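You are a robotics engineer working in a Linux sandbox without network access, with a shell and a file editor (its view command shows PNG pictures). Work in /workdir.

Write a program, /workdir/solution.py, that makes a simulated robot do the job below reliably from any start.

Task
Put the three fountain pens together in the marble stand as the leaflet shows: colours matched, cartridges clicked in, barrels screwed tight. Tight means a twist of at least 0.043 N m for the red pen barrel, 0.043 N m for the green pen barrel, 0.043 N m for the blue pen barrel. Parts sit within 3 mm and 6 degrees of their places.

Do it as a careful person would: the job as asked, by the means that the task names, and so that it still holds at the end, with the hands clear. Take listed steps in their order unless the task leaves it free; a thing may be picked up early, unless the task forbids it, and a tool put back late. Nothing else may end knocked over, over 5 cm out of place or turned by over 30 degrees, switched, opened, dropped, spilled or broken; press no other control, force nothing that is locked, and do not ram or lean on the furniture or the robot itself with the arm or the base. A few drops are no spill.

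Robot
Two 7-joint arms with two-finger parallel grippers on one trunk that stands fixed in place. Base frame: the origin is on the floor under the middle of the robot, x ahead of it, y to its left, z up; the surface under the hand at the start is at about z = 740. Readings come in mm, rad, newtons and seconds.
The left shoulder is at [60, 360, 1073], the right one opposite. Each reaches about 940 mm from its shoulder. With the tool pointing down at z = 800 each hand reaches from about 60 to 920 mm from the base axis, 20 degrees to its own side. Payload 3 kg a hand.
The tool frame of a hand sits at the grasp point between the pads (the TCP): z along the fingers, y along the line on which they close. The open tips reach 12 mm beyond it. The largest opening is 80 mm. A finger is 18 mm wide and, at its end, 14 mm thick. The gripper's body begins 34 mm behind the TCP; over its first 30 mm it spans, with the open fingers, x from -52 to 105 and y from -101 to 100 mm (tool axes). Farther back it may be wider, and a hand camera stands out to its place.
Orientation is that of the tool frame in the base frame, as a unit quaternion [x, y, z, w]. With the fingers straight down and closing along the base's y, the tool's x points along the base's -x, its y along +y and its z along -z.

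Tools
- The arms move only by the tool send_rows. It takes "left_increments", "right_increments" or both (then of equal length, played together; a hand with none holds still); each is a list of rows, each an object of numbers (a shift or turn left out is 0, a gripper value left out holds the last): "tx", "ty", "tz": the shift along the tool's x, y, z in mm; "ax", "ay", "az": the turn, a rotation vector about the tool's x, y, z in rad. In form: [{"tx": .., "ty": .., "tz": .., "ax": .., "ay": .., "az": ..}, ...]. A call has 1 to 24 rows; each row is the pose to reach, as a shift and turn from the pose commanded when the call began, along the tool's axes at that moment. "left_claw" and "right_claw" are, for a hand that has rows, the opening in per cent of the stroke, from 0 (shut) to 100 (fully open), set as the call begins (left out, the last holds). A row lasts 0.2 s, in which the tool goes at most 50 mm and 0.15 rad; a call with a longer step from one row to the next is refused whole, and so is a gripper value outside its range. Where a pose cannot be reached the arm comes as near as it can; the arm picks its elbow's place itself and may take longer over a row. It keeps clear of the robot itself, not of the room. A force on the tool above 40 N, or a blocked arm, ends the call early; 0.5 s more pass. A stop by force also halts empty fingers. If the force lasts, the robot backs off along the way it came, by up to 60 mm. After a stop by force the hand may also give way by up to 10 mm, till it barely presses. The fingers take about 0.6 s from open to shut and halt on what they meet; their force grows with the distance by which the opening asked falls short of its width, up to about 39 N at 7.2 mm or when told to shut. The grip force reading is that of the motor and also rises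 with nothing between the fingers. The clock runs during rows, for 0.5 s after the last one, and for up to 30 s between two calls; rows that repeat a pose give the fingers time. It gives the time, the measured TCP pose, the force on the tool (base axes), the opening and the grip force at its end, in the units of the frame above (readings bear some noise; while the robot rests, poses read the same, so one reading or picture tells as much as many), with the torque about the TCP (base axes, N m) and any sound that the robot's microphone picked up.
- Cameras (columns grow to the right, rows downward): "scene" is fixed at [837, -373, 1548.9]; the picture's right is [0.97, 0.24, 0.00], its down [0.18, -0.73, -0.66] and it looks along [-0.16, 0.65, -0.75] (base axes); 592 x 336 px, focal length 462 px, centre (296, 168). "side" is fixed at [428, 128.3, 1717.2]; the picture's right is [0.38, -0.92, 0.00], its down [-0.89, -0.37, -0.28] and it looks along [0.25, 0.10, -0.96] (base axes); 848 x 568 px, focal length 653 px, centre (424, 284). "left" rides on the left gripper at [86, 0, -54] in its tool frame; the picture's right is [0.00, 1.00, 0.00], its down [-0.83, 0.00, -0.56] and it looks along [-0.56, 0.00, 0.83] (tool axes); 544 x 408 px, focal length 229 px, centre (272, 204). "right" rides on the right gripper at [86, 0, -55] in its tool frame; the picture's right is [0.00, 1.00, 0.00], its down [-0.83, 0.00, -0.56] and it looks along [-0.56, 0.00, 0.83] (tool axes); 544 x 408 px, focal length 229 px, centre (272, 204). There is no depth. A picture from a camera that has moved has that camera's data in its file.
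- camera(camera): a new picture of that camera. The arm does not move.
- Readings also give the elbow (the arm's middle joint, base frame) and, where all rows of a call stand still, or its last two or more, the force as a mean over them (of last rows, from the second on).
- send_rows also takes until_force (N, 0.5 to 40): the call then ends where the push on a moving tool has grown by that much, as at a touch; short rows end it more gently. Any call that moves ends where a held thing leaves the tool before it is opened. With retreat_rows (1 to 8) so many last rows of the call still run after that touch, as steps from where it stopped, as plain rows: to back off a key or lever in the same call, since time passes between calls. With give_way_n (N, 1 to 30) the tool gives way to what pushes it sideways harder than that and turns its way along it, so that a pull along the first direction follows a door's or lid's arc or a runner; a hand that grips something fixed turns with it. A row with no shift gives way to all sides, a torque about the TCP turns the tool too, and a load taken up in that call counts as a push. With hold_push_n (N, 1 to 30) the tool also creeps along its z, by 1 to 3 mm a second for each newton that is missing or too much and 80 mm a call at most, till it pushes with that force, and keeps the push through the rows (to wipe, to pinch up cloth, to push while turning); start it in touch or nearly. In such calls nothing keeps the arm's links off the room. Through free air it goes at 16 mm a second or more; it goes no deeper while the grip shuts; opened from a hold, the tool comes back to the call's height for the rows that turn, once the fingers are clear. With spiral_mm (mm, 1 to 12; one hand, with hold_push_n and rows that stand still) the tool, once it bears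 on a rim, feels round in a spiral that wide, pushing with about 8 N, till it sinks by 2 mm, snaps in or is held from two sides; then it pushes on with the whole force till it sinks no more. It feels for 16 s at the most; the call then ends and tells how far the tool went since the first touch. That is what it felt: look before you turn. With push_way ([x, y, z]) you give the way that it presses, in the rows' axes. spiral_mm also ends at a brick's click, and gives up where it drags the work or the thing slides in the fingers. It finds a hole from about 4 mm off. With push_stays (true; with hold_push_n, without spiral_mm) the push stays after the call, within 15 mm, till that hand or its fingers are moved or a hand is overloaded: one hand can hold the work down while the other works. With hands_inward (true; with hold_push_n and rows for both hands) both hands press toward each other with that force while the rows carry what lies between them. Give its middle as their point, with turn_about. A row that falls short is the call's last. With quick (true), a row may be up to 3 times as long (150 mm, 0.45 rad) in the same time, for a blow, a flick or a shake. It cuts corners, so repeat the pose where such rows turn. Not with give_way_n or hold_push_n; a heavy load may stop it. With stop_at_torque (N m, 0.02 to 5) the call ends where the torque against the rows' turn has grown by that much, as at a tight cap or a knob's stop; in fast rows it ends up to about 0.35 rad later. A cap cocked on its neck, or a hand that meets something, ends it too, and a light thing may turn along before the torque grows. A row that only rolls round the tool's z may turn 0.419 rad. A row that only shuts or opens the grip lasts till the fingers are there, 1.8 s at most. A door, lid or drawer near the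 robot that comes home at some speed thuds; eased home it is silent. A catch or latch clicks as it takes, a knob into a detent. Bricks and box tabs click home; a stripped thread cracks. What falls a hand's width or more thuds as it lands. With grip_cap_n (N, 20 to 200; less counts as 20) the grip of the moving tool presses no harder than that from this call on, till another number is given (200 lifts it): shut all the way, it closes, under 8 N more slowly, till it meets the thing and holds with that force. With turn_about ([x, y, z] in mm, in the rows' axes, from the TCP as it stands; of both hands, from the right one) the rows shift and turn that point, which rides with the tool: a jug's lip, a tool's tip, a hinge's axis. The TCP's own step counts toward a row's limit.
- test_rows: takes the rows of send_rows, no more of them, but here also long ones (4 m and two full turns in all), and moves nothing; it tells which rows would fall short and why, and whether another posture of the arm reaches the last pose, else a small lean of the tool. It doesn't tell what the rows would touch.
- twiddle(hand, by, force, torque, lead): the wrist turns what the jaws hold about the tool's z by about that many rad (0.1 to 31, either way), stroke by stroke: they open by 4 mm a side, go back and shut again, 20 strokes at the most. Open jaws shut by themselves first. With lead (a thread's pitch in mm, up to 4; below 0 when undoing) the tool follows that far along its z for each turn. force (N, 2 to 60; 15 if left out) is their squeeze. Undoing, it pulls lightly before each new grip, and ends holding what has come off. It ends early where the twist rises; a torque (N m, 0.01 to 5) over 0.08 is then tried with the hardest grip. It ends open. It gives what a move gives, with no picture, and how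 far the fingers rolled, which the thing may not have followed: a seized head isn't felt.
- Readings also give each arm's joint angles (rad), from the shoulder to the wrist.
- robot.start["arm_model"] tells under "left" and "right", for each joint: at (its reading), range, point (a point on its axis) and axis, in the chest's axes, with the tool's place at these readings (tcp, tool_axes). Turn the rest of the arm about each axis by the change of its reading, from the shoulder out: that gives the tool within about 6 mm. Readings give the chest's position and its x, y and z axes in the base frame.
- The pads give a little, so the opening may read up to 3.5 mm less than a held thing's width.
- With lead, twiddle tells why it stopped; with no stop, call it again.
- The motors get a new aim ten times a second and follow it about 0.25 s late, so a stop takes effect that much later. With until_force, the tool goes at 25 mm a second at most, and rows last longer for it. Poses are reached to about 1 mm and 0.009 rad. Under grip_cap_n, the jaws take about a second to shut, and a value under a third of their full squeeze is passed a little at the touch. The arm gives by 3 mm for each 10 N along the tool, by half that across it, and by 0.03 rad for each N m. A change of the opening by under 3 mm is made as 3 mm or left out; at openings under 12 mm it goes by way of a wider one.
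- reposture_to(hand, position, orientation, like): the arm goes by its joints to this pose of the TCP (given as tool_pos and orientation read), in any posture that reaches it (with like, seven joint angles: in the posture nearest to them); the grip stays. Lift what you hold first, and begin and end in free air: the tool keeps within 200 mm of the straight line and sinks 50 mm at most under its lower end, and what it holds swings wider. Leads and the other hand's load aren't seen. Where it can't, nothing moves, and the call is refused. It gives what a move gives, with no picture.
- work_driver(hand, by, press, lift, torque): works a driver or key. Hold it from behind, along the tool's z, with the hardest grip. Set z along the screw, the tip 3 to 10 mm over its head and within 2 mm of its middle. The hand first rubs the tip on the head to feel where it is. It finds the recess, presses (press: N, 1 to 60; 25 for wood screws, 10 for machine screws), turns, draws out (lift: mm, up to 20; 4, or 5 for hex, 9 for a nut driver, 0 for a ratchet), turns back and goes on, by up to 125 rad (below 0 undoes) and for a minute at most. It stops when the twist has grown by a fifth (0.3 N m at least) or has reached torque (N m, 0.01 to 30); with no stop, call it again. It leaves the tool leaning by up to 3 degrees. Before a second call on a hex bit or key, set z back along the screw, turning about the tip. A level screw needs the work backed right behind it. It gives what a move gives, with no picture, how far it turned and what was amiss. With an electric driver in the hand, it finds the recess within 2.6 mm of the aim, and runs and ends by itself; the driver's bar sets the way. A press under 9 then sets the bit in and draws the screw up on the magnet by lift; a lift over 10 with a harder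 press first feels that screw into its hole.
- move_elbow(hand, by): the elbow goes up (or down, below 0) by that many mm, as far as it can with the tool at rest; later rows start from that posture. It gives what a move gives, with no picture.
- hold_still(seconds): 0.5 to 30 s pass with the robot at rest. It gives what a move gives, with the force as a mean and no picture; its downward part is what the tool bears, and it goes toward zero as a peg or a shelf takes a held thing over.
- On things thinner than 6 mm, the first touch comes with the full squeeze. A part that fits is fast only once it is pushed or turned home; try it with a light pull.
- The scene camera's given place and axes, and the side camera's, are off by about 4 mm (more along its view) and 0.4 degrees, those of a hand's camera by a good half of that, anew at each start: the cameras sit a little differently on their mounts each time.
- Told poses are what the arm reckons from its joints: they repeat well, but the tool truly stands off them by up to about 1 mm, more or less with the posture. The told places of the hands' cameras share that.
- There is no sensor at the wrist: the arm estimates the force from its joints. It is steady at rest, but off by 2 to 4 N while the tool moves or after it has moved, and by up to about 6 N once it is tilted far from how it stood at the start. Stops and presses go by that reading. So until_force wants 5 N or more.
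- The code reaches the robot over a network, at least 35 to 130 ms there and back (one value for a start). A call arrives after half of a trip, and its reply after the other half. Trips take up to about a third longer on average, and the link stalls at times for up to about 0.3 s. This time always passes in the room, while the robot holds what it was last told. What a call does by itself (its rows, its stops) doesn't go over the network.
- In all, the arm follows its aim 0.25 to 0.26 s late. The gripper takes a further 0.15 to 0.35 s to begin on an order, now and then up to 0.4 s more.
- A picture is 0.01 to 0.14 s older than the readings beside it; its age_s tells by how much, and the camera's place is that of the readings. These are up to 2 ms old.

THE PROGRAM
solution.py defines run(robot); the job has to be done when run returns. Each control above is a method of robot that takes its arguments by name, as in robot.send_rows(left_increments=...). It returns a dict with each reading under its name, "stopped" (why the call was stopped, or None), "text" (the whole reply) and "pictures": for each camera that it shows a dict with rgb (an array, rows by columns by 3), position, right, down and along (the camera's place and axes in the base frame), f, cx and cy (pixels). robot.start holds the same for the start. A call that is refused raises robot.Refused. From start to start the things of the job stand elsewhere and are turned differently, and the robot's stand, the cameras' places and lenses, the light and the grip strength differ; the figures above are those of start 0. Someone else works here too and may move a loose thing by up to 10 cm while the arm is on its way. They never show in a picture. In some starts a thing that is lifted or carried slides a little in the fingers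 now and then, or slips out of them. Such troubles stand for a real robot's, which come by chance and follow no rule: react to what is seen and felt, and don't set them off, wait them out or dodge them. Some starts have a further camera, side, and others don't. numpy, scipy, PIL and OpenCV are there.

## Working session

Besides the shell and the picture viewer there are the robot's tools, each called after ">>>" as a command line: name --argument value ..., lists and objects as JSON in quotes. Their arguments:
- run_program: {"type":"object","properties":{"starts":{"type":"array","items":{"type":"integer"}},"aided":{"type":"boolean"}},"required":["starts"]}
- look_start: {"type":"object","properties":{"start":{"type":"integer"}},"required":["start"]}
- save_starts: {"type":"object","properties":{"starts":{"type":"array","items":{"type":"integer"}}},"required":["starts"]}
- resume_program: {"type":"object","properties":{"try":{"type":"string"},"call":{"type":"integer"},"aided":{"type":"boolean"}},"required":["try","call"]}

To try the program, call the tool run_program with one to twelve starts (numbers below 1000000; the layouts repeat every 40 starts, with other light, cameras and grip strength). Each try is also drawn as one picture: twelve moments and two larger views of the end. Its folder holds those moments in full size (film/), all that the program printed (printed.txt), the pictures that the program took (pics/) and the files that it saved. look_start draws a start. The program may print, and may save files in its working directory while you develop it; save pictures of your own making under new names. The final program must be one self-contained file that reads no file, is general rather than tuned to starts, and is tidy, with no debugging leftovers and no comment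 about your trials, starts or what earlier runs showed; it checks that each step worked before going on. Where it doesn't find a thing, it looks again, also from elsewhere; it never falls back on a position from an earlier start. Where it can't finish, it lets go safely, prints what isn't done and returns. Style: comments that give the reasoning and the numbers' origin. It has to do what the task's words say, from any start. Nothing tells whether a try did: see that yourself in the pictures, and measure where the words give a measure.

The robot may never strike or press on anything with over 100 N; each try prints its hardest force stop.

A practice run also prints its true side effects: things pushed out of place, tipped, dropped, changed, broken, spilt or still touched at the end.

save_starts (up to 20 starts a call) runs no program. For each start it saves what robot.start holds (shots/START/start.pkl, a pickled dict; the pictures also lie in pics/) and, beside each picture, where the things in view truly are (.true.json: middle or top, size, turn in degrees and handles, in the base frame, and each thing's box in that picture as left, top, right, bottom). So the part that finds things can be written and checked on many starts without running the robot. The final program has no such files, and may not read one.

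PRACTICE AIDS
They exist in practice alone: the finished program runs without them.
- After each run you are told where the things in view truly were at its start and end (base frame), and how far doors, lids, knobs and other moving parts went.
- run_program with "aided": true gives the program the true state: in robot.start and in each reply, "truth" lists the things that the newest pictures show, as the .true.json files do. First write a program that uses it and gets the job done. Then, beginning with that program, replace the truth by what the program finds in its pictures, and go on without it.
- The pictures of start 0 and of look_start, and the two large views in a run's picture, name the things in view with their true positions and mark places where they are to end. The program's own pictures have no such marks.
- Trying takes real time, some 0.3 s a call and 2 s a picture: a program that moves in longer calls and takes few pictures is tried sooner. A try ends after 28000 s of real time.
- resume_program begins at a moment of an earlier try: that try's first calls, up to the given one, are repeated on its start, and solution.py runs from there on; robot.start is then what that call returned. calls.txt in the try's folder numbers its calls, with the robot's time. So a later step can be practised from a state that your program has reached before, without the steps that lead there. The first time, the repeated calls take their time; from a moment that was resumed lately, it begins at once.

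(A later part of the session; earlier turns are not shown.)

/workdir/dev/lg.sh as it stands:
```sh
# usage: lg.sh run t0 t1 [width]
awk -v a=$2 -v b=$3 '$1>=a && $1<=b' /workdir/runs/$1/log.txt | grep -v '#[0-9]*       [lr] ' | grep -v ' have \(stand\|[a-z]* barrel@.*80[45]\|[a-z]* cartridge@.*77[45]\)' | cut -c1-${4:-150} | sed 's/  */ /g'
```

>>> run_program --starts '[2004,2005,2006,2007,2008,2009,2010,2011,2012,2023,2035,2038]'

```text
start 2004: the program ran to its end; ended at 984 s after 527 calls; force stops 0; side effects: none; picture: runs/038_start2004/film.png
truly, at the start (base frame, mm): marble pen stand middle [792.0, 423.0, 771.0], turned -81.0 degrees; red nib section middle [566.0, 329.0, 761.0], turned -102.0 degrees; green nib section middle [586.0, 427.0, 761.0], turned -102.0 degrees; blue nib section middle [576.0, 378.0, 761.0], turned -102.0 degrees; red ink cartridge middle [720.0, 218.0, 775.0], turned 146.0 degrees; red pen barrel middle [733.0, 149.0, 805.0], turned 146.0 degrees; green ink cartridge middle [692.0, 177.0, 775.0], turned 146.0 degrees; green pen barrel middle [789.0, 232.0, 805.0], turned 146.0 degrees; blue ink cartridge middle [748.0, 260.0, 775.0], turned 146.0 degrees; blue pen barrel middle [761.0, 190.0, 805.0], turned 146.0 degrees; shop door lever middle [389.0, 672.0, 1021.0], turned to -0.0 degrees (shut 0.0, open 40.0); pen rest middle [585.0, 376.0, 749.0], turned -102.0 degrees; teal tape roll middle [665.0, -520.0, 747.0], turned -180.0 degrees; tape spindle middle [670.0, -320.0, 809.0], turned -180.0 degrees; orange tape roll middle [665.0, -445.0, 747.0], turned -180.0 degrees; shop door middle [100.0, 672.0, 999.0], turned to 0.0 degrees (shut 0.0, open 100.0)
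truly, at the end (base frame, mm): marble pen stand middle [792.0, 423.0, 771.0], turned -81.0 degrees; red nib section middle [781.0, 490.0, 797.0], turned -173.0 degrees; green nib section middle [792.0, 423.0, 797.0], turned -59.0 degrees; blue nib section middle [803.0, 356.0, 797.0], turned 136.0 degrees; red ink cartridge middle [781.0, 490.0, 846.0], turned 150.0 degrees; red pen barrel middle [781.0, 490.0, 860.0], turned 34.0 degrees; green ink cartridge middle [792.0, 423.0, 846.0], turned 176.0 degrees; green pen barrel middle [792.0, 423.0, 860.0], turned -27.0 degrees; blue ink cartridge middle [803.0, 356.0, 846.0], turned 93.0 degrees; blue pen barrel middle [803.0, 356.0, 860.0], turned 1.0 degrees; tape spindle middle [670.0, -320.0, 809.0], turned -180.0 degrees; pen rest middle [584.0, 374.0, 749.0], turned -102.0 degrees; shop door lever middle [389.0, 672.0, 1021.0], turned to -0.0 degrees (shut 0.0, open 40.0); spindle knob middle [670.0, -220.0, 756.0], turned -180.0 degrees; orange tape roll middle [665.0, -445.0, 747.0], turned -180.0 degrees; dispenser cheek middle [670.0, -125.0, 766.0], turned -97.0 degrees
truly, parts that move: shop door lever turns from 0 (shut) to 40 (open) degrees: -0 at the start, -0 to -0 on the way, -0 at the end; shop door turns from 0 (shut) to 100 (open) degrees: 0 at the start, 0 to 0 on the way, 0 at the end
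984 all three pens are put together
end t=984 calls=527 pics=84 real=1537 cpu=50

start 2005: the program ran to its end; ended at 915 s after 516 calls; force stops 0; side effects: none; picture: runs/038_start2005/film.png
truly, at the start (base frame, mm): marble pen stand middle [749.0, 191.0, 771.0], turned 89.0 degrees; red nib section middle [637.0, 227.0, 761.0], turned -95.0 degrees; green nib section middle [646.0, 326.0, 761.0], turned -95.0 degrees; blue nib section middle [642.0, 277.0, 761.0], turned -95.0 degrees; red ink cartridge middle [601.0, 60.0, 775.0], turned 154.0 degrees; red pen barrel middle [624.0, -7.0, 805.0], turned 154.0 degrees; green ink cartridge middle [579.0, 15.0, 775.0], turned 154.0 degrees; green pen barrel middle [667.0, 83.0, 805.0], turned 154.0 degrees; blue ink cartridge middle [623.0, 105.0, 775.0], turned 154.0 degrees; blue pen barrel middle [646.0, 38.0, 805.0], turned 154.0 degrees; pen rest middle [651.0, 276.0, 749.0], turned -95.0 degrees; dispenser cheek middle [705.0, -165.0, 766.0], turned -83.0 degrees; dispenser cheek middle [670.0, -225.0, 766.0], turned -97.0 degrees; spindle knob middle [670.0, -320.0, 756.0], turned 180.0 degrees; tape rail middle [800.0, -200.0, 752.0], turned -95.0 degrees; peg block middle [623.0, 49.0, 759.0], turned -116.0 degrees
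truly, at the end (base frame, mm): marble pen stand middle [749.0, 191.0, 771.0], turned 89.0 degrees; red nib section middle [748.0, 123.0, 797.0], turned 144.0 degrees; green nib section middle [749.0, 191.0, 797.0], turned 144.0 degrees; blue nib section middle [750.0, 259.0, 797.0], turned 138.0 degrees; red ink cartridge middle [748.0, 123.0, 846.0], turned 65.0 degrees; red pen barrel middle [748.0, 123.0, 860.0], turned 19.0 degrees; green ink cartridge middle [749.0, 191.0, 846.0], turned 34.0 degrees; green pen barrel middle [749.0, 191.0, 860.0], turned -12.0 degrees; blue ink cartridge middle [750.0, 259.0, 846.0], turned 72.0 degrees; blue pen barrel middle [750.0, 259.0, 860.0], turned 16.0 degrees; tape spindle middle [670.0, -420.0, 809.0], turned 180.0 degrees; spindle knob middle [670.0, -320.0, 756.0], turned 180.0 degrees; pen rest middle [651.0, 274.0, 749.0], turned -95.0 degrees; dispenser cheek middle [670.0, -225.0, 766.0], turned -97.0 degrees; dispenser cheek middle [705.0, -165.0, 766.0], turned -83.0 degrees
truly, parts that move: shop door lever turns from 0 (shut) to 40 (open) degrees: -0 at the start, -0 to -0 on the way, -0 at the end
915 all three pens are put together
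end t=915 calls=516 pics=84 real=1299 cpu=58

start 2006: the program ran to its end; ended at 1099 s after 564 calls; force stops 0; side effects: none; picture: runs/038_start2006/film.png
truly, at the start (base frame, mm): marble pen stand middle [798.0, 94.0, 771.0], turned 69.0 degrees; red nib section middle [666.0, 249.0, 761.0], turned -89.0 degrees; green nib section middle [664.0, 349.0, 761.0], turned -89.0 degrees; blue nib section middle [665.0, 299.0, 761.0], turned -89.0 degrees; red ink cartridge middle [593.0, 78.0, 775.0], turned -150.0 degrees; red pen barrel middle [661.0, 60.0, 805.0], turned -150.0 degrees; green ink cartridge middle [618.0, 34.0, 775.0], turned -150.0 degrees; green pen barrel middle [610.0, 146.0, 805.0], turned -150.0 degrees; blue ink cartridge middle [567.0, 121.0, 775.0], turned -150.0 degrees; blue pen barrel middle [636.0, 103.0, 805.0], turned -150.0 degrees; shop door lever middle [389.0, 572.0, 1021.0], turned to -0.0 degrees (shut 0.0, open 40.0); dispenser cheek middle [705.0, -165.0, 766.0], turned -83.0 degrees; dispenser cheek middle [670.0, -225.0, 766.0], turned -97.0 degrees; pen rest middle [674.0, 299.0, 749.0], turned -89.0 degrees; tape rail middle [800.0, -200.0, 752.0], turned -95.0 degrees; spindle knob middle [670.0, -320.0, 756.0], turned 180.0 degrees
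truly, at the end (base frame, mm): marble pen stand middle [798.0, 94.0, 771.0], turned 69.0 degrees; red nib section middle [773.0, 30.0, 797.0], turned 144.0 degrees; green nib section middle [798.0, 94.0, 797.0], turned 121.0 degrees; blue nib section middle [822.0, 157.0, 797.0], turned 108.0 degrees; red ink cartridge middle [773.0, 30.0, 846.0], turned 57.0 degrees; red pen barrel middle [773.0, 30.0, 860.0], turned 73.0 degrees; green ink cartridge middle [798.0, 94.0, 846.0], turned 74.0 degrees; green pen barrel middle [798.0, 94.0, 860.0], turned 73.0 degrees; blue ink cartridge middle [822.0, 157.0, 846.0], turned 64.0 degrees; blue pen barrel middle [822.0, 157.0, 860.0], turned -99.0 degrees; shop door lever middle [389.0, 572.0, 1021.0], turned to -0.0 degrees (shut 0.0, open 40.0); tape spindle middle [670.0, -420.0, 809.0], turned 180.0 degrees; spindle knob middle [670.0, -320.0, 756.0], turned 180.0 degrees; dispenser cheek middle [670.0, -225.0, 766.0], turned -97.0 degrees; pen rest middle [674.0, 297.0, 749.0], turned -89.0 degrees; peg block middle [614.0, 90.0, 759.0], turned -59.0 degrees
truly, parts that move: shop door lever turns from 0 (shut) to 40 (open) degrees: -0 at the start, -0 to -0 on the way, -0 at the end
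1099 all three pens are put together
end t=1099 calls=564 pics=84 real=1557 cpu=59

start 2007: the program ran to its end; ended at 1283 s after 742 calls; force stops 0; side effects: none; picture: runs/038_start2007/film.png
truly, at the start (base frame, mm): marble pen stand middle [846.0, -211.0, 771.0], turned 53.0 degrees; red nib section middle [783.0, -52.0, 761.0], turned -138.0 degrees; green nib section middle [857.0, 15.0, 761.0], turned -138.0 degrees; blue nib section middle [820.0, -19.0, 761.0], turned -138.0 degrees; red ink cartridge middle [640.0, -188.0, 775.0], turned 114.0 degrees; red pen barrel middle [615.0, -255.0, 805.0], turned 114.0 degrees; green ink cartridge middle [594.0, -209.0, 775.0], turned 114.0 degrees; green pen barrel middle [706.0, -213.0, 805.0], turned 114.0 degrees; blue ink cartridge middle [685.0, -168.0, 775.0], turned 114.0 degrees; blue pen barrel middle [660.0, -234.0, 805.0], turned 114.0 degrees; shop door middle [687.0, 546.0, 999.0], turned to 0.0 degrees (shut 0.0, open 100.0); dispenser cheek middle [527.0, -421.0, 766.0], turned -142.0 degrees; tape spindle middle [389.0, -559.0, 809.0], turned 135.0 degrees; spindle knob middle [460.0, -488.0, 756.0], turned 135.0 degrees; dispenser cheek middle [594.0, -403.0, 766.0], turned -128.0 degrees; peg block middle [650.0, -211.0, 759.0], turned -156.0 degrees
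truly, at the end (base frame, mm): marble pen stand middle [846.0, -211.0, 771.0], turned 53.0 degrees; red nib section middle [805.0, -266.0, 797.0], turned 38.0 degrees; green nib section middle [846.0, -211.0, 797.0], turned -22.0 degrees; blue nib section middle [887.0, -157.0, 797.0], turned 113.0 degrees; red ink cartridge middle [805.0, -266.0, 846.0], turned -52.0 degrees; red pen barrel middle [805.0, -266.0, 860.0], turned -111.0 degrees; green ink cartridge middle [846.0, -211.0, 846.0], turned 47.0 degrees; green pen barrel middle [846.0, -211.0, 860.0], turned -20.0 degrees; blue ink cartridge middle [887.0, -157.0, 846.0], turned 82.0 degrees; blue pen barrel middle [887.0, -157.0, 860.0], turned 156.0 degrees; dispenser cheek middle [527.0, -421.0, 766.0], turned -142.0 degrees; shop door middle [687.0, 546.0, 999.0], turned to 0.0 degrees (shut 0.0, open 100.0); dispenser cheek middle [594.0, -403.0, 766.0], turned -128.0 degrees; spindle knob middle [460.0, -488.0, 756.0], turned 135.0 degrees; tape spindle middle [389.0, -559.0, 809.0], turned 135.0 degrees; peg block middle [650.0, -211.0, 759.0], turned -156.0 degrees
truly, parts that move: shop door turns from 0 (shut) to 100 (open) degrees: 0 at the start, 0 to 0 on the way, 0 at the end; shop door lever turns from 0 (shut) to 40 (open) degrees: -0 at the start, -0 to -0 on the way, -0 at the end
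449 34 is not a number from 1 to 30
1283 all three pens are put together
end t=1283 calls=742 pics=104 real=1836 cpu=61

start 2008: the program ran to its end; ended at 1059 s after 561 calls; force stops 1, the hardest at 40 N; side effects: none; picture: runs/038_start2008/film.png
truly, at the start (base frame, mm): marble pen stand middle [742.0, 5.0, 771.0], turned 101.0 degrees; red nib section middle [656.0, 278.0, 761.0], turned -96.0 degrees; green nib section middle [666.0, 377.0, 761.0], turned -96.0 degrees; blue nib section middle [661.0, 328.0, 761.0], turned -96.0 degrees; red ink cartridge middle [577.0, 120.0, 775.0], turned 170.0 degrees; red pen barrel middle [617.0, 62.0, 805.0], turned 170.0 degrees; green ink cartridge middle [568.0, 71.0, 775.0], turned 170.0 degrees; green pen barrel middle [635.0, 161.0, 805.0], turned 170.0 degrees; blue ink cartridge middle [585.0, 170.0, 775.0], turned 170.0 degrees; blue pen barrel middle [626.0, 112.0, 805.0], turned 170.0 degrees; shop door lever middle [389.0, 572.0, 1021.0], turned to -0.0 degrees (shut 0.0, open 40.0); dispenser cheek middle [670.0, -225.0, 766.0], turned -97.0 degrees; dispenser cheek middle [705.0, -165.0, 766.0], turned -83.0 degrees; spindle knob middle [670.0, -320.0, 756.0], turned 180.0 degrees; pen rest middle [670.0, 327.0, 749.0], turned -96.0 degrees; tape spindle middle [670.0, -420.0, 809.0], turned 180.0 degrees
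truly, at the end (base frame, mm): marble pen stand middle [742.0, 5.0, 771.0], turned 101.0 degrees; red nib section middle [754.0, -62.0, 797.0], turned 147.0 degrees; green nib section middle [742.0, 6.0, 797.0], turned 114.0 degrees; blue nib section middle [729.0, 72.0, 797.0], turned 161.0 degrees; red pen barrel middle [754.0, -62.0, 860.0], turned 9.0 degrees; green pen barrel middle [742.0, 6.0, 860.0], turned -17.0 degrees; blue pen barrel middle [729.0, 72.0, 860.0], turned 34.0 degrees; shop door lever middle [389.0, 572.0, 1021.0], turned to -0.0 degrees (shut 0.0, open 40.0); tape spindle middle [670.0, -420.0, 809.0], turned 180.0 degrees; spindle knob middle [670.0, -320.0, 756.0], turned 180.0 degrees; dispenser cheek middle [670.0, -225.0, 766.0], turned -97.0 degrees; pen rest middle [670.0, 325.0, 749.0], turned -96.0 degrees; peg block middle [601.0, 116.0, 759.0], turned -100.0 degrees; dispenser cheek middle [705.0, -165.0, 766.0], turned -83.0 degrees
truly, parts that move: shop door lever turns from 0 (shut) to 40 (open) degrees: -0 at the start, -0 to -0 on the way, -0 at the end
1059 all three pens are put together
end t=1059 calls=561 pics=85 real=1554 cpu=61

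start 2009: the program ran to its end; ended at 1187 s after 655 calls; force stops 0; side effects: none; picture: runs/038_start2009/film.png
truly, at the start (base frame, mm): marble pen stand middle [911.0, -183.0, 771.0], turned -178.0 degrees; red nib section middle [695.0, -104.0, 761.0], turned -139.0 degrees; green nib section middle [770.0, -38.0, 761.0], turned -139.0 degrees; blue nib section middle [732.0, -71.0, 761.0], turned -139.0 degrees; red ink cartridge middle [570.0, -259.0, 775.0], turned 135.0 degrees; red pen barrel middle [569.0, -330.0, 805.0], turned 135.0 degrees; green ink cartridge middle [534.0, -294.0, 775.0], turned 135.0 degrees; green pen barrel middle [641.0, -259.0, 805.0], turned 135.0 degrees; blue ink cartridge middle [606.0, -224.0, 775.0], turned 135.0 degrees; blue pen barrel middle [605.0, -295.0, 805.0], turned 135.0 degrees; shop door lever middle [821.0, 271.0, 1021.0], turned to -0.0 degrees (shut 0.0, open 40.0); dispenser cheek middle [523.0, -474.0, 766.0], turned -128.0 degrees; dispenser cheek middle [456.0, -491.0, 766.0], turned -142.0 degrees; tape rail middle [566.0, -566.0, 752.0], turned -140.0 degrees; spindle knob middle [389.0, -559.0, 756.0], turned 135.0 degrees; shop door middle [617.0, 475.0, 999.0], turned to 0.0 degrees (shut 0.0, open 100.0)
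truly, at the end (base frame, mm): marble pen stand middle [796.0, -210.0, 771.0], turned -179.0 degrees; red nib section middle [864.0, -209.0, 797.0], turned 156.0 degrees; green nib section middle [796.0, -211.0, 797.0], turned 114.0 degrees; blue nib section middle [728.0, -211.0, 797.0], turned 128.0 degrees; red ink cartridge middle [864.0, -209.0, 846.0], turned 53.0 degrees; red pen barrel middle [864.0, -209.0, 860.0], turned 22.0 degrees; green ink cartridge middle [796.0, -211.0, 846.0], turned -11.0 degrees; green pen barrel middle [796.0, -211.0, 860.0], turned 3.0 degrees; blue ink cartridge middle [728.0, -211.0, 846.0], turned 47.0 degrees; blue pen barrel middle [728.0, -211.0, 860.0], turned 3.0 degrees; shop door middle [617.0, 475.0, 999.0], turned to 0.0 degrees (shut 0.0, open 100.0); peg block middle [587.0, -277.0, 759.0], turned -135.0 degrees; dispenser cheek middle [523.0, -474.0, 766.0], turned -128.0 degrees; dispenser cheek middle [456.0, -491.0, 766.0], turned -142.0 degrees; shop door lever middle [821.0, 271.0, 1021.0], turned to -0.0 degrees (shut 0.0, open 40.0); spindle knob middle [389.0, -559.0, 756.0], turned 135.0 degrees
truly, parts that move: shop door lever turns from 0 (shut) to 40 (open) degrees: -0 at the start, -0 to -0 on the way, -0 at the end; shop door turns from 0 (shut) to 100 (open) degrees: 0 at the start, 0 to 0 on the way, 0 at the end
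1187 all three pens are put together
end t=1187 calls=655 pics=115 real=1630 cpu=58

start 2010: the program ran to its end; ended at 1018 s after 533 calls; force stops 0; side effects: none; picture: runs/038_start2010/film.png
truly, at the start (base frame, mm): marble pen stand middle [785.0, 136.0, 771.0], turned 51.0 degrees; red nib section middle [636.0, 374.0, 761.0], turned -95.0 degrees; green nib section middle [645.0, 473.0, 761.0], turned -95.0 degrees; blue nib section middle [640.0, 423.0, 761.0], turned -95.0 degrees; red ink cartridge middle [592.0, 82.0, 775.0], turned 172.0 degrees; red pen barrel middle [635.0, 26.0, 805.0], turned 172.0 degrees; green ink cartridge middle [585.0, 33.0, 775.0], turned 172.0 degrees; green pen barrel middle [648.0, 125.0, 805.0], turned 172.0 degrees; blue ink cartridge middle [598.0, 132.0, 775.0], turned 172.0 degrees; blue pen barrel middle [641.0, 76.0, 805.0], turned 172.0 degrees; dispenser cheek middle [670.0, -125.0, 766.0], turned -97.0 degrees; dispenser cheek middle [705.0, -65.0, 766.0], turned -83.0 degrees; spindle knob middle [670.0, -220.0, 756.0], turned 180.0 degrees; tape spindle middle [670.0, -320.0, 809.0], turned 180.0 degrees; shop door lever middle [389.0, 672.0, 1021.0], turned to -0.0 degrees (shut 0.0, open 40.0); tape rail middle [800.0, -100.0, 752.0], turned -95.0 degrees
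truly, at the end (base frame, mm): marble pen stand middle [785.0, 136.0, 771.0], turned 51.0 degrees; red nib section middle [741.0, 83.0, 797.0], turned 110.0 degrees; green nib section middle [785.0, 136.0, 797.0], turned 74.0 degrees; blue nib section middle [827.0, 189.0, 797.0], turned 132.0 degrees; red ink cartridge middle [741.0, 83.0, 846.0], turned 37.0 degrees; red pen barrel middle [741.0, 83.0, 860.0], turned 19.0 degrees; green ink cartridge middle [785.0, 136.0, 846.0], turned 3.0 degrees; green pen barrel middle [785.0, 136.0, 860.0], turned 49.0 degrees; blue ink cartridge middle [827.0, 189.0, 846.0], turned 84.0 degrees; blue pen barrel middle [827.0, 189.0, 860.0], turned -10.0 degrees; tape spindle middle [670.0, -320.0, 809.0], turned 180.0 degrees; shop door lever middle [389.0, 672.0, 1021.0], turned to -0.0 degrees (shut 0.0, open 40.0); spindle knob middle [670.0, -220.0, 756.0], turned 180.0 degrees; pen rest middle [649.0, 421.0, 749.0], turned -95.0 degrees; orange tape roll middle [665.0, -445.0, 747.0], turned 180.0 degrees; dispenser cheek middle [670.0, -125.0, 766.0], turned -97.0 degrees
truly, parts that move: shop door lever turns from 0 (shut) to 40 (open) degrees: -0 at the start, -0 to -0 on the way, -0 at the end
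1018 all three pens are put together
end t=1018 calls=533 pics=84 real=1459 cpu=60

start 2011: the program ran to its end; ended at 925 s after 525 calls; force stops 0; side effects: none; picture: runs/038_start2011/film.png
truly, at the start (base frame, mm): marble pen stand middle [790.0, 226.0, 771.0], turned 79.0 degrees; red nib section middle [609.0, 350.0, 761.0], turned -86.0 degrees; green nib section middle [601.0, 450.0, 761.0], turned -86.0 degrees; blue nib section middle [605.0, 400.0, 761.0], turned -86.0 degrees; red ink cartridge middle [674.0, 0.0, 775.0], turned -158.0 degrees; red pen barrel middle [739.0, -28.0, 805.0], turned -158.0 degrees; green ink cartridge middle [693.0, -47.0, 775.0], turned -158.0 degrees; green pen barrel middle [702.0, 65.0, 805.0], turned -158.0 degrees; blue ink cartridge middle [656.0, 46.0, 775.0], turned -158.0 degrees; blue pen barrel middle [721.0, 18.0, 805.0], turned -158.0 degrees; dispenser cheek middle [670.0, -175.0, 766.0], turned -97.0 degrees; dispenser cheek middle [705.0, -115.0, 766.0], turned -83.0 degrees; spindle knob middle [670.0, -270.0, 756.0], turned 180.0 degrees; peg block middle [697.0, 9.0, 759.0], turned -68.0 degrees; tape rail middle [800.0, -150.0, 752.0], turned -95.0 degrees; tape spindle middle [670.0, -370.0, 809.0], turned 180.0 degrees
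truly, at the end (base frame, mm): marble pen stand middle [790.0, 226.0, 771.0], turned 79.0 degrees; red nib section middle [777.0, 160.0, 797.0], turned 112.0 degrees; green nib section middle [789.0, 226.0, 797.0], turned 136.0 degrees; blue nib section middle [802.0, 293.0, 797.0], turned 123.0 degrees; red ink cartridge middle [777.0, 160.0, 846.0], turned 38.0 degrees; red pen barrel middle [777.0, 160.0, 860.0], turned 92.0 degrees; green ink cartridge middle [789.0, 226.0, 846.0], turned 51.0 degrees; green pen barrel middle [789.0, 226.0, 860.0], turned 61.0 degrees; blue pen barrel middle [802.0, 293.0, 860.0], turned 136.0 degrees; shop door lever middle [389.0, 622.0, 1021.0], turned to -0.0 degrees (shut 0.0, open 40.0); tape spindle middle [670.0, -370.0, 809.0], turned 180.0 degrees; pen rest middle [614.0, 399.0, 749.0], turned -86.0 degrees; spindle knob middle [670.0, -270.0, 756.0], turned 180.0 degrees; dispenser cheek middle [670.0, -175.0, 766.0], turned -97.0 degrees; orange tape roll middle [665.0, -495.0, 747.0], turned 180.0 degrees; dispenser cheek middle [705.0, -115.0, 766.0], turned -83.0 degrees
truly, parts that move: shop door lever turns from 0 (shut) to 40 (open) degrees: -0 at the start, -0 to -0 on the way, -0 at the end
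925 all three pens are put together
end t=925 calls=525 pics=84 real=1247 cpu=59

start 2012: the program ran to its end; ended at 1053 s after 556 calls; force stops 0; side effects: none; picture: runs/038_start2012/film.png
truly, at the start (base frame, mm): marble pen stand middle [803.0, 175.0, 771.0], turned 108.0 degrees; red nib section middle [741.0, 348.0, 761.0], turned -61.0 degrees; green nib section middle [693.0, 436.0, 761.0], turned -61.0 degrees; blue nib section middle [717.0, 392.0, 761.0], turned -61.0 degrees; red ink cartridge middle [635.0, 91.0, 775.0], turned 171.0 degrees; red pen barrel middle [677.0, 34.0, 805.0], turned 171.0 degrees; green ink cartridge middle [628.0, 41.0, 775.0], turned 171.0 degrees; green pen barrel middle [692.0, 133.0, 805.0], turned 171.0 degrees; blue ink cartridge middle [642.0, 140.0, 775.0], turned 171.0 degrees; blue pen barrel middle [684.0, 83.0, 805.0], turned 171.0 degrees; shop door lever middle [389.0, 572.0, 1021.0], turned to -0.0 degrees (shut 0.0, open 40.0); pen rest middle [725.0, 396.0, 749.0], turned -61.0 degrees; dispenser cheek middle [670.0, -225.0, 766.0], turned -97.0 degrees; dispenser cheek middle [705.0, -165.0, 766.0], turned -83.0 degrees; peg block middle [660.0, 87.0, 759.0], turned -99.0 degrees; spindle knob middle [670.0, -320.0, 756.0], turned 180.0 degrees
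truly, at the end (base frame, mm): marble pen stand middle [803.0, 174.0, 771.0], turned 107.0 degrees; red nib section middle [823.0, 110.0, 797.0], turned 106.0 degrees; green nib section middle [803.0, 174.0, 797.0], turned 110.0 degrees; blue nib section middle [782.0, 239.0, 797.0], turned 112.0 degrees; red pen barrel middle [823.0, 110.0, 860.0], turned -6.0 degrees; green pen barrel middle [803.0, 174.0, 860.0], turned -3.0 degrees; blue pen barrel middle [782.0, 239.0, 860.0], turned 20.0 degrees; shop door lever middle [389.0, 572.0, 1021.0], turned to -0.0 degrees (shut 0.0, open 40.0); dispenser cheek middle [670.0, -225.0, 766.0], turned -97.0 degrees; spindle knob middle [670.0, -320.0, 756.0], turned 180.0 degrees; tape spindle middle [670.0, -420.0, 809.0], turned 180.0 degrees; pen rest middle [726.0, 394.0, 749.0], turned -61.0 degrees; dispenser cheek middle [705.0, -165.0, 766.0], turned -83.0 degrees; peg block middle [660.0, 87.0, 759.0], turned -98.0 degrees
truly, parts that move: shop door lever turns from 0 (shut) to 40 (open) degrees: -0 at the start, -0 to -0 on the way, -0 at the end
1053 all three pens are put together
end t=1053 calls=556 pics=84 real=1468 cpu=59

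start 2023: the program ran to its end; ended at 965 s after 526 calls; force stops 0; side effects: none; picture: runs/038_start2023/film.png
truly, at the start (base frame, mm): marble pen stand middle [670.0, -447.0, 771.0], turned 60.0 degrees; red nib section middle [740.0, -177.0, 761.0], turned -103.0 degrees; green nib section middle [763.0, -80.0, 761.0], turned -103.0 degrees; blue nib section middle [751.0, -129.0, 761.0], turned -103.0 degrees; red ink cartridge middle [537.0, -253.0, 775.0], turned 138.0 degrees; red pen barrel middle [541.0, -323.0, 805.0], turned 138.0 degrees; green ink cartridge middle [503.0, -290.0, 775.0], turned 138.0 degrees; green pen barrel middle [607.0, -249.0, 805.0], turned 138.0 degrees; blue ink cartridge middle [570.0, -215.0, 775.0], turned 138.0 degrees; blue pen barrel middle [574.0, -286.0, 805.0], turned 138.0 degrees; shop door lever middle [750.0, 200.0, 1021.0], turned to -0.0 degrees (shut 0.0, open 40.0); pen rest middle [760.0, -131.0, 749.0], turned -103.0 degrees; dispenser cheek middle [453.0, -544.0, 766.0], turned -128.0 degrees; dispenser cheek middle [385.0, -562.0, 766.0], turned -142.0 degrees; peg block middle [555.0, -269.0, 759.0], turned -132.0 degrees; spindle knob middle [318.0, -629.0, 756.0], turned 135.0 degrees
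truly, at the end (base frame, mm): marble pen stand middle [670.0, -447.0, 771.0], turned 60.0 degrees; red nib section middle [635.0, -505.0, 797.0], turned 47.0 degrees; green nib section middle [669.0, -446.0, 797.0], turned 108.0 degrees; blue nib section middle [704.0, -388.0, 797.0], turned 107.0 degrees; red ink cartridge middle [635.0, -505.0, 846.0], turned -3.0 degrees; red pen barrel middle [635.0, -505.0, 860.0], turned -74.0 degrees; green ink cartridge middle [669.0, -446.0, 846.0], turned 17.0 degrees; green pen barrel middle [669.0, -446.0, 860.0], turned -13.0 degrees; blue ink cartridge middle [704.0, -388.0, 846.0], turned 46.0 degrees; blue pen barrel middle [704.0, -388.0, 860.0], turned -13.0 degrees; shop door middle [546.0, 404.0, 999.0], turned to 0.0 degrees (shut 0.0, open 100.0); peg block middle [555.0, -269.0, 759.0], turned -132.0 degrees; shop door lever middle [750.0, 200.0, 1021.0], turned to -0.0 degrees (shut 0.0, open 40.0); dispenser cheek middle [453.0, -544.0, 766.0], turned -128.0 degrees; dispenser cheek middle [385.0, -562.0, 766.0], turned -142.0 degrees
truly, parts that move: shop door lever turns from 0 (shut) to 40 (open) degrees: -0 at the start, -0 to -0 on the way, -0 at the end; shop door turns from 0 (shut) to 100 (open) degrees: 0 at the start, 0 to 0 on the way, 0 at the end
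965 all three pens are put together
end t=965 calls=526 pics=84 real=1391 cpu=48

start 2035: the program ran to its end; ended at 1043 s after 581 calls; force stops 0; side effects: none; picture: runs/038_start2035/film.png
truly, at the start (base frame, mm): marble pen stand middle [806.0, -313.0, 771.0], turned -107.0 degrees; red nib section middle [696.0, -153.0, 761.0], turned -134.0 degrees; green nib section middle [765.0, -80.0, 761.0], turned -134.0 degrees; blue nib section middle [730.0, -116.0, 761.0], turned -134.0 degrees; red ink cartridge middle [588.0, -277.0, 775.0], turned 120.0 degrees; red pen barrel middle [570.0, -345.0, 805.0], turned 120.0 degrees; green ink cartridge middle [545.0, -302.0, 775.0], turned 120.0 degrees; green pen barrel middle [656.0, -295.0, 805.0], turned 120.0 degrees; blue ink cartridge middle [631.0, -251.0, 775.0], turned 120.0 degrees; blue pen barrel middle [613.0, -320.0, 805.0], turned 120.0 degrees; dispenser cheek middle [453.0, -544.0, 766.0], turned -128.0 degrees; dispenser cheek middle [385.0, -562.0, 766.0], turned -142.0 degrees; shop door lever middle [750.0, 200.0, 1021.0], turned to -0.0 degrees (shut 0.0, open 40.0); peg block middle [601.0, -298.0, 759.0], turned -150.0 degrees; spindle knob middle [318.0, -629.0, 756.0], turned 135.0 degrees; shop door middle [546.0, 404.0, 999.0], turned to 0.0 degrees (shut 0.0, open 100.0)
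truly, at the end (base frame, mm): marble pen stand middle [806.0, -313.0, 771.0], turned -107.0 degrees; red nib section middle [827.0, -248.0, 797.0], turned 158.0 degrees; green nib section middle [806.0, -313.0, 797.0], turned 134.0 degrees; blue nib section middle [789.0, -235.0, 747.0], turned -23.0 degrees; red ink cartridge middle [827.0, -248.0, 846.0], turned 46.0 degrees; red pen barrel middle [827.0, -248.0, 860.0], turned -16.0 degrees; green ink cartridge middle [806.0, -313.0, 846.0], turned 72.0 degrees; green pen barrel middle [806.0, -313.0, 860.0], turned 5.0 degrees; blue ink cartridge middle [631.0, -251.0, 775.0], turned 120.0 degrees; blue pen barrel middle [613.0, -320.0, 805.0], turned 120.0 degrees; shop door middle [546.0, 404.0, 999.0], turned to 0.0 degrees (shut 0.0, open 100.0); shop door lever middle [750.0, 200.0, 1021.0], turned to -0.0 degrees (shut 0.0, open 40.0); peg block middle [601.0, -298.0, 759.0], turned -150.0 degrees; dispenser cheek middle [453.0, -544.0, 766.0], turned -128.0 degrees; dispenser cheek middle [385.0, -562.0, 766.0], turned -142.0 degrees
truly, parts that move: shop door lever turns from 0 (shut) to 40 (open) degrees: -0 at the start, -0 to -0 on the way, -0 at the end; shop door turns from 0 (shut) to 100 (open) degrees: 0 at the start, 0 to 0 on the way, 0 at the end
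248 the blue section has slipped out of the right hand
275 no hand can bring the blue section to its socket
302 no hand can bring the blue section to its socket
328 no hand can bring the blue section to its socket
355 no hand can bring the blue section to its socket
382 no hand can bring the blue section to its socket
902 no hand can bring the blue section to its socket
930 no hand can bring the blue section to its socket
956 no hand can bring the blue section to its socket
982 no hand can bring the blue section to its socket
1008 no hand can bring the blue section to its socket
1042 not done: blue section, blue cartridge, blue barrel
end t=1042 calls=581 pics=132 real=1314 cpu=116

start 2038: the program ran to its end; ended at 1028 s after 560 calls; force stops 0; side effects: none; picture: runs/038_start2038/film.png
truly, at the start (base frame, mm): marble pen stand middle [816.0, 356.0, 771.0], turned 95.0 degrees; red nib section middle [627.0, 207.0, 761.0], turned -71.0 degrees; green nib section middle [595.0, 302.0, 761.0], turned -71.0 degrees; blue nib section middle [611.0, 255.0, 761.0], turned -71.0 degrees; red ink cartridge middle [629.0, 54.0, 775.0], turned 169.0 degrees; red pen barrel middle [668.0, -5.0, 805.0], turned 169.0 degrees; green ink cartridge middle [619.0, 4.0, 775.0], turned 169.0 degrees; green pen barrel middle [687.0, 93.0, 805.0], turned 169.0 degrees; blue ink cartridge middle [638.0, 103.0, 775.0], turned 169.0 degrees; blue pen barrel middle [678.0, 44.0, 805.0], turned 169.0 degrees; shop door lever middle [389.0, 572.0, 1021.0], turned to -0.0 degrees (shut 0.0, open 40.0); pen rest middle [620.0, 257.0, 749.0], turned -71.0 degrees; peg block middle [653.0, 49.0, 759.0], turned -101.0 degrees; dispenser cheek middle [670.0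, -225.0, 766.0], turned -97.0 degrees; dispenser cheek middle [705.0, -165.0, 766.0], turned -83.0 degrees; shop door middle [100.0, 572.0, 999.0], turned to 0.0 degrees (shut 0.0, open 100.0)
truly, at the end (base frame, mm): marble pen stand middle [816.0, 356.0, 771.0], turned 95.0 degrees; red nib section middle [821.0, 289.0, 797.0], turned 132.0 degrees; green nib section middle [815.0, 356.0, 797.0], turned 119.0 degrees; blue nib section middle [810.0, 424.0, 797.0], turned 179.0 degrees; red ink cartridge middle [821.0, 289.0, 846.0], turned 52.0 degrees; red pen barrel middle [821.0, 289.0, 860.0], turned 88.0 degrees; green ink cartridge middle [815.0, 356.0, 846.0], turned 17.0 degrees; green pen barrel middle [815.0, 356.0, 860.0], turned -12.0 degrees; blue ink cartridge middle [810.0, 424.0, 846.0], turned 131.0 degrees; blue pen barrel middle [810.0, 424.0, 860.0], turned 154.0 degrees; shop door lever middle [389.0, 572.0, 1021.0], turned to -0.0 degrees (shut 0.0, open 40.0); pen rest middle [619.0, 258.0, 749.0], turned -71.0 degrees; dispenser cheek middle [670.0, -225.0, 766.0], turned -97.0 degrees; spindle knob middle [670.0, -320.0, 756.0], turned 180.0 degrees; tape spindle middle [670.0, -420.0, 809.0], turned 180.0 degrees; dispenser cheek middle [705.0, -165.0, 766.0], turned -83.0 degrees
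truly, parts that move: shop door lever turns from 0 (shut) to 40 (open) degrees: -0 at the start, -0 to -0 on the way, -0 at the end; shop door turns from 0 (shut) to 100 (open) degrees: 0 at the start, 0 to 0 on the way, 0 at the end
1028 all three pens are put together
end t=1028 calls=560 pics=93 real=1419 cpu=60
```

```bash
cd /workdir && sh dev/lg.sh 038_start2007 425 500 200 | cut -c1-200; echo; grep -n -B8 -A8 "40 N\|above 40\|force on the tool \(was\|rose\|exceed\)" runs/038_start2008/log.txt | cut -c1-260 | head -40; grep -n "stopped" runs/038_start2008/log.txt | grep -v "as much as" | cut -c1-300
```

```text
 425.2 #263 took blue cartridge@[13.8 -0. 22.6]/[-59. 0. -81.]
 427.3 #265 insert right hand [ 885.3 -157.1 873. ] z[ 59. 0. -81.] x[-81. 0. -59.]
 436.9 #271 look right v60
 436.9 #271 held [v60] blue cartridge@[ 887.7 -157.3 898.5]/[ -0. -0. 100.] off [ 0.2 0.3 -0.8] agree 0.90 
 436.9 #271 confirm OK blue section@[ 887. -156.9 798. ]/[ -0. 0. 100.] moved [-0. 0. -0.2] a 0.60 l 1.00 
 436.9 #271 mouth [ 886.9 -156.8 829.3] off [ -0.1 0.2 -18. ]
 439.1 #273 look right v61
 439.1 #273 held [v61] blue cartridge@[ 887. -156.7 867.5]/[ -0. -0. 100.] off [ 0.2 0.2 -0.8] agree 0.93 
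 439.1 #273 confirm OK blue section@[ 886.3 -157. 798.5]/[ -0. 1. 100.] moved [ 0. -0.1 -0.2] a 0.61 l 1.00 
 439.1 #273 mouth [ 886.3 -156.7 829.7] off [ -0. 0.1 -18. ]
 442.7 #274 click right hand [cartridge, blue]
 448.6 #278 PRINT 34 is not a number from 1 to 30
 453.4 #282 survey
 457.1 #286 look right v62
 459.3 #288 look right v63
 463.5 #291 look right v64
 463.5 #291 have blue section@[ 888.4 -157.8 797.4]/[ 0. 0. 100.] 
 463.5 #291 have green section@[ 847.1 -211.8 797.4]/[ 0. 0. 100.] 
 463.5 #291 have red section@[ 805.7 -265.8 797.4]/[ 0. 0. 100.] 
 463.5 #291 have blue cartridge@[ 888.4 -157.8 846.4]/[ 0. 0. 100.] 
 463.5 #291 press [cartridge, blue]
 463.5 #291 -> plan_regrip [right hand, [-2. 0. 26.8] z[ 59. 0. -81.] x[-81. 0. -59.]] 0.2s
 470.4 #295 look right v65
 472.8 #297 look right v66
 476.4 #299 click right hand [cartridge, blue]
 483.1 #303 let_go right hand [cartridge, blue]
 484.7 #305 look right v67
 484.7 #305 confirm OK blue cartridge@[ 887.2 -157.2 846.6]/[ 1. -0. 100.] moved [ 0.4 -0.2 -0.6] a 0.94 l 1.00 
 485.7 #306 pick [cartridge, green]
 485.7 #306 -> plan_fetch [right hand, [-0.4 0.6 27.3] z[ 10. -18. -98.] x[-49. 85. -21.]] 0.9s
 492.7 #311 look right v68
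 492.7 #311 confirm OK green cartridge@[ 593.6 -208.5 775.4]/[ -0. -0. 100.] moved [-1.1 -0.4 -0. ] a 0.96 l 0.99 
 497.1 #313 look right v69
 497.1 #313 confirm OK green cartridge@[ 593.6 -207.8 776.2]/[ -0. 0. 100.] moved [-0. 0.8 0. ] a 0.98 l 0.98 
 500.0 #315 took green cartridge@[ 4.8 0. 26.2]/[-21. -0. -98.]

353- 394.8 #232    look left v57
354- 394.8 #232   held [v57] blue cartridge@[729.7  71.7 866.2]/[ -0.   0. 100.] off [-0.4  0.   0.3] agree 0.91 
355- 394.8 #232   confirm OK blue section@[729.   71.6 797.9]/[ -0.   0. 100.] moved [ 0.  -0.2  0. ] a 0.53 l 1.00 
356- 394.8 #232   mouth [729.   71.7 828.9] off [  0.   -0.1 -18. ]
357- 398.4 #233       l send [14, 8.0] [728.6  71.6 874.7] z[ 21.   0. -98.] x[-98.  -0. -21.] F [-1.3 -1.8  0.9] Mz 0.0 w 6.1 elb 228.0 q4 1.63 stopped in row 14 (left hand): the force on the tool changed by as much as was asked; the commanded pose now lies o
358- 398.4 #233 click left hand [cartridge, blue]
359- 400.3 #234       l send [7, 12] [729.   71.6 874.5] z[ 22.  -0. -98.] x[-98.  -0. -22.] F [-1.6 -1.2 11.8] Mz 0.06 w 6.1 elb 228.0 q4 1.63
360- 402.3 #235       l send [7, 22] [730.3  71.4 874. ] z[ 22.  -0. -97.] x[-97.  -0. -22.] F [-1.2  0.3 21.6] Mz 0.1 w 6.1 elb 227.8 q4 1.63
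361: 404.2 #236       l send [7, 30] [729.9  72.  869.1] z[ 23.   0. -97.] x[-97.  -0. -23.] F [-0.2 -0.4  3.6] Mz 0.17 w 6.4 elb 227.0 q4 1.64 heard: snap stops so far: 1, the hardest at 40 N stopped in row 6 (left hand): the force on the tool passed its limi
362: 405.0 #237       l send [1] [729.8  72.1 884.3] z[ 23.   0. -97.] x[-97.  -0. -23.] F [-0.3 -0.7 -1.9] Mz 0.04 w 6.4 elb 228.9 q4 1.64 stops so far: 1, the hardest at 40 N
363- 405.0 #237 let_go left hand [cartridge, blue]
364: 406.1 #238       l send [1, 32.5] [729.5  71.8 885.4] z[ 23.   0. -97.] x[-97.  -0. -23.] F [-0.5 -0.3 -1.4] Mz 0.04 w 26.4 elb 228.9 q4 1.64 stops so far: 1, the hardest at 40 N
365- 406.1 #239    look left v58
366- 406.1 #239   confirm OK blue cartridge@[729.4  71.7 848.2]/[  1.  -0. 100.] moved [ 0.4 -0.1  1.3] a 0.85 l 0.83 
367: 407.0 #240       l send [1] [729.7  72.1 909. ] z[ 23.   0. -97.] x[-97.  -0. -23.] F [-0.5 -0.3 -0.4] Mz 0.0 w 26.4 elb 233.1 q4 1.64 stops so far: 1, the hardest at 40 N
368- 407.0 #240 pick [barrel, red]
369- 407.0 #240   -> plan_fetch [left hand, [-1.2 -0.7 28.1] z[ 35.  20. -91.] x[-79. -46. -41.]] 1.1s
370: 409.6 #241       l send [1, np.float64(32.5)] [729.6  72.  909.4] z[ 23.   0. -97.] x[-97.  -0. -23.] F [-0.4 -0.4 -0.2] Mz 0.01 w 26.4 elb 233.1 q4 1.64 stops so far: 1, the hardest at 40 N
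371: 412.0 #242       l repo [] [594.4  49.4 911.2] z[ 35.  20. -91.] x[-79. -46. -41.] F [ 1.2 -0.4  0.6] Mz 0.02 w 26.4 elb 240.9 q4 2.08 stops so far: 1, the hardest at 40 N
372- 412.0 #243    look left v59
373- 412.0 #243   confirm OK red barrel@[616.7  62.1 805.9]/[ -0.   1. 100.] moved [-0.6  0.3  0.1] a 0.93 l 1.00 
374: 415.2 #244       l send [2, 8.0] [615.7  61.3 872.7] z[ 35.  20. -91.] x[-79. -46. -41.] F [-0.9  1.   1.1] Mz 0.15 w 26.4 elb 227.9 q4 2.04 stops so far: 1, the hardest at 40 N
375- 415.2 #245    look left v60
376- 415.2 #245   confirm OK red barrel@[616.4  61.9 806. ]/[ -0.   0. 100.] moved [-0.3 -0.2  0.1] a 0.93 l 1.00 
377: 417.6 #246       l send [5, 8.0] [615.2  61.5 833.7] z[ 35.  20. -91.] x[-79. -46. -41.] F [-1.4  0.8  1. ] Mz 0.08 w 26.4 elb 214.0 q4 2.02 stops so far: 1, the hardest at 40 N
378: 418.7 #247       l send [1, 0.0] [615.2  61.5 833.8] z[ 35.  20. -91.] x[-79. -46. -41.] F [-1.3  0.7  1.4] Mz 0.07 w 14.2 elb 214.0 q4 2.02 stops so far: 1, the hardest at 40 N
379- 418.7 #247   took red barrel@[10.2  0.  25.9]/[-40.  -0. -91.]
380: 420.7 #248       l send [7] [614.9  61.4 967.9] z[ 35.  20. -91.] x[-79. -46. -41.] F [-0.9  0.  -1.7] Mz -0.18 w 14.2 elb 259.0 q4 2.03 stops so far: 1, the hardest at 40 N
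381- 420.7 #248 insert left hand [753.7 -61.7 891.9] z[ 40.   0. -91.] x[-91.   0. -40.]
382: 422.8 #249       l repo [] [753.6 -61.8 968.1] z[ 40.  -0. -92.] x[-92.  -0. -40.] F [0.6 0.2 2.4] Mz 0.01 w 14.2 elb 186.9 q4 1.28 stops so far: 1, the hardest at 40 N
383- 422.8 #250    look left v61
384- 422.8 #250   held [v61] red barrel@[755.  -61.7 939.3]/[ -1.  -0. 100.] off [ 0.3  0.1 -1. ] agree 0.90 
385- 422.8 #250   confirm OK red cartridge@[754.6 -62.  846.8]/[ -0.   0. 100.] moved [-0.2  0.1 -0.1] a 0.97 l 1.00 
386- 422.8 #250   mouth [754.5 -61.9 876.9] off [-0.3  0.2 13. ]
387: 424.3 #251       l send [2, 8.0] [753.6 -61.9 957.8] z[ 40.  -0. -92.] x[-92.   0. -40.] F [-1.3 -0.1  1.3] Mz 0.01 w 14.2 elb 187.0 q4 1.28 stops so far: 1, the hardest at 40 N
388- 424.3 #252    look left v62
389- 424.3 #252   held [v62] red barrel@[754.7 -61.9 929. ]/[  0.   0. 100.] off [ 0.2  0.1 -1. ] agree 0.88 
390- 424.3 #252   confirm OK red cartridge@[754.4 -62.  846.5]/[ -1.   0. 100.] moved [-0.3  0.2 -0.1] a 0.88 l 0.88 
391- 424.3 #252   mouth [754.2 -61.9 876.6] off [-0.6  0.3 13. ]
392: 429.9 #253       l send [24, 8.0] [753.3 -62.3 895.6] z[ 40.  -0. -92.] x[-92.   0. -40.] F [ 0.7 -0.1  2.1] Mz 0.09 w 14.2 elb 179.0 q4 1.29 stops so far: 1, the hardest at 40 N
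361: 404.2 #236       l send [7, 30] [729.9  72.  869.1] z[ 23.   0. -97.] x[-97.  -0. -23.] F [-0.2 -0.4  3.6] Mz 0.17 w 6.4 elb 227.0 q4 1.64 heard: snap stops so far: 1, the hardest at 40 N stopped in row 6 (left hand): the force on the tool passed its limit at 40 N (the readings are from after t
```

```bash
cd /workdir && sh dev/lg.sh 038_start2035 215 305 200 | cut -c1-220
```

```text
 217.3 #120 let_go right hand [section, green]
 218.5 #122 look right v30
 218.5 #122 confirm OK green section@[ 806.3 -312.5 797.3]/[ 0. -1. 100.] moved [ 0.1 0.2 -0. ] a 0.66 l 1.00 
 219.7 #123 examine blue section@[ 731.3 -116.2 762. ]/[ 72. -70. 0.]
 224.1 #125 look right v31
 226.7 #127 look right v32
 229.3 #129 look right v33
 229.3 #129 have blue section@[ 729.8 -117.1 761.6]/[ 70. -71. 0.] found 
 229.3 #129 pick [section, blue]
 229.3 #129 -> plan_fetch [right hand, [ 3.4 -0. 10. ] z[-100. 0. -0.] x[ 0. -0. -100.]] 0.7s
 237.9 #133 look right v34
 237.9 #133 confirm OK blue section@[ 730.1 -117.3 761.6]/[ 70. -72. 0.] moved [ 0.3 -0.2 0.1] a 0.90 l 1.00 
 242.5 #135 look right v35
 242.5 #135 confirm OK blue section@[ 730. -117.6 761.6]/[ 72. -70. 0.] moved [-0.1 -0.3 -0. ] a 0.78 l 0.99 
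 245.7 #137 took blue section@[10.1 0. 3.4]/[-100. 0. -0.]
 247.6 #138 hand_over right hand [[-11.00, 1.57], [-13.00, 1.57], [-15.00, 1.57], [10.00, 1.57]..9]
 247.6 #138 -> plan_meeting [ 681.2 -163.2 1019.1] z[-34. 94. -0.] x[ 0. -0. -100.] 0.4s
 247.6 #139 PRINT the blue section has slipped out of the right hand
 254.2 #143 survey
 257.1 #146 look right v36
 259.4 #148 look right v37
 263.8 #151 look right v38
 263.8 #151 have red barrel@[ 569.9 -344.5 806. ]/[ 0. -0. 100.] found 
 263.8 #151 have green barrel@[ 656.6 -294.4 806. ]/[ -1. 0. 100.] found 
 263.8 #151 have blue barrel@[ 612.9 -319.2 806. ]/[ -0. -0. 100.] found 
 263.8 #151 have red cartridge@[ 588.1 -276. 776. ]/[ 0. 0. 100.] found 
 263.8 #151 have green cartridge@[ 545.1 -301.2 776. ]/[ 0. 0. 100.] found 
 263.8 #151 have blue cartridge@[ 631.3 -250.9 776. ]/[ 0. -0. 100.] found 
 263.8 #151 have blue section@[ 789.6 -235.6 748.5]/[40. 92. -2.] found fallen 
 263.8 #151 have green section@[ 806.5 -312.9 798. ]/[ 0. 0. 100.] 
 263.8 #151 have red section@[ 827.1 -248.1 798. ]/[ 0. 0. 100.] 
 263.8 #151 examine blue section@[ 789.6 -235.6 748.5]/[40. 92. -2.]
 269.3 #153 look right v39
 272.0 #155 look right v40
 274.6 #157 look right v41
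 274.6 #157 have blue section@[ 789.4 -235.2 748.5]/[40. 91. -3.] found fallen 
 274.6 #157 pick [section, blue]
 274.6 #157 PRINT no hand can bring the blue section to its socket
 280.7 #161 survey
 283.2 #163 look right v42
 285.6 #165 look right v43
 290.1 #168 look right v44
 290.1 #168 have red barrel@[ 569.7 -344.1 806.6]/[ -0. -1. 100.] found 
 290.1 #168 have green barrel@[ 656.5 -294.4 806.6]/[ -0. 0. 100.] found 
 290.1 #168 have blue barrel@[ 612.7 -319. 806.6]/[ -1. -1. 100.] found 
 290.1 #168 have red cartridge@[ 588.2 -275.8 776.6]/[ -0. -0. 100.] found 
 290.1 #168 have green cartridge@[ 545. -300.7 776.6]/[ 0. 0. 100.] found 
 290.1 #168 have blue cartridge@[ 631.4 -250.9 776.6]/[ 0. 0. 100.] found 
 290.1 #168 have blue section@[ 787.5 -236. 751.8]/[42. 91. -5.] found fallen 
 290.1 #168 have green section@[ 806. -312.4 798.6]/[ 0. 0. 100.] 
 290.1 #168 have red section@[ 826.5 -247.6 798.5]/[ 0. 0. 100.] 
 290.1 #168 examine blue section@[ 787.5 -236. 751.8]/[42. 91. -5.]
 296.2 #170 look right v45
 299.6 #172 look right v46
 302.3 #174 look right v47
 302.3 #174 have blue section@[ 790. -235. 749.1]/[39. 92. -1.] found fallen 
 302.3 #174 pick [section, blue]
 302.3 #174 PRINT no hand can bring the blue section to its socket
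```

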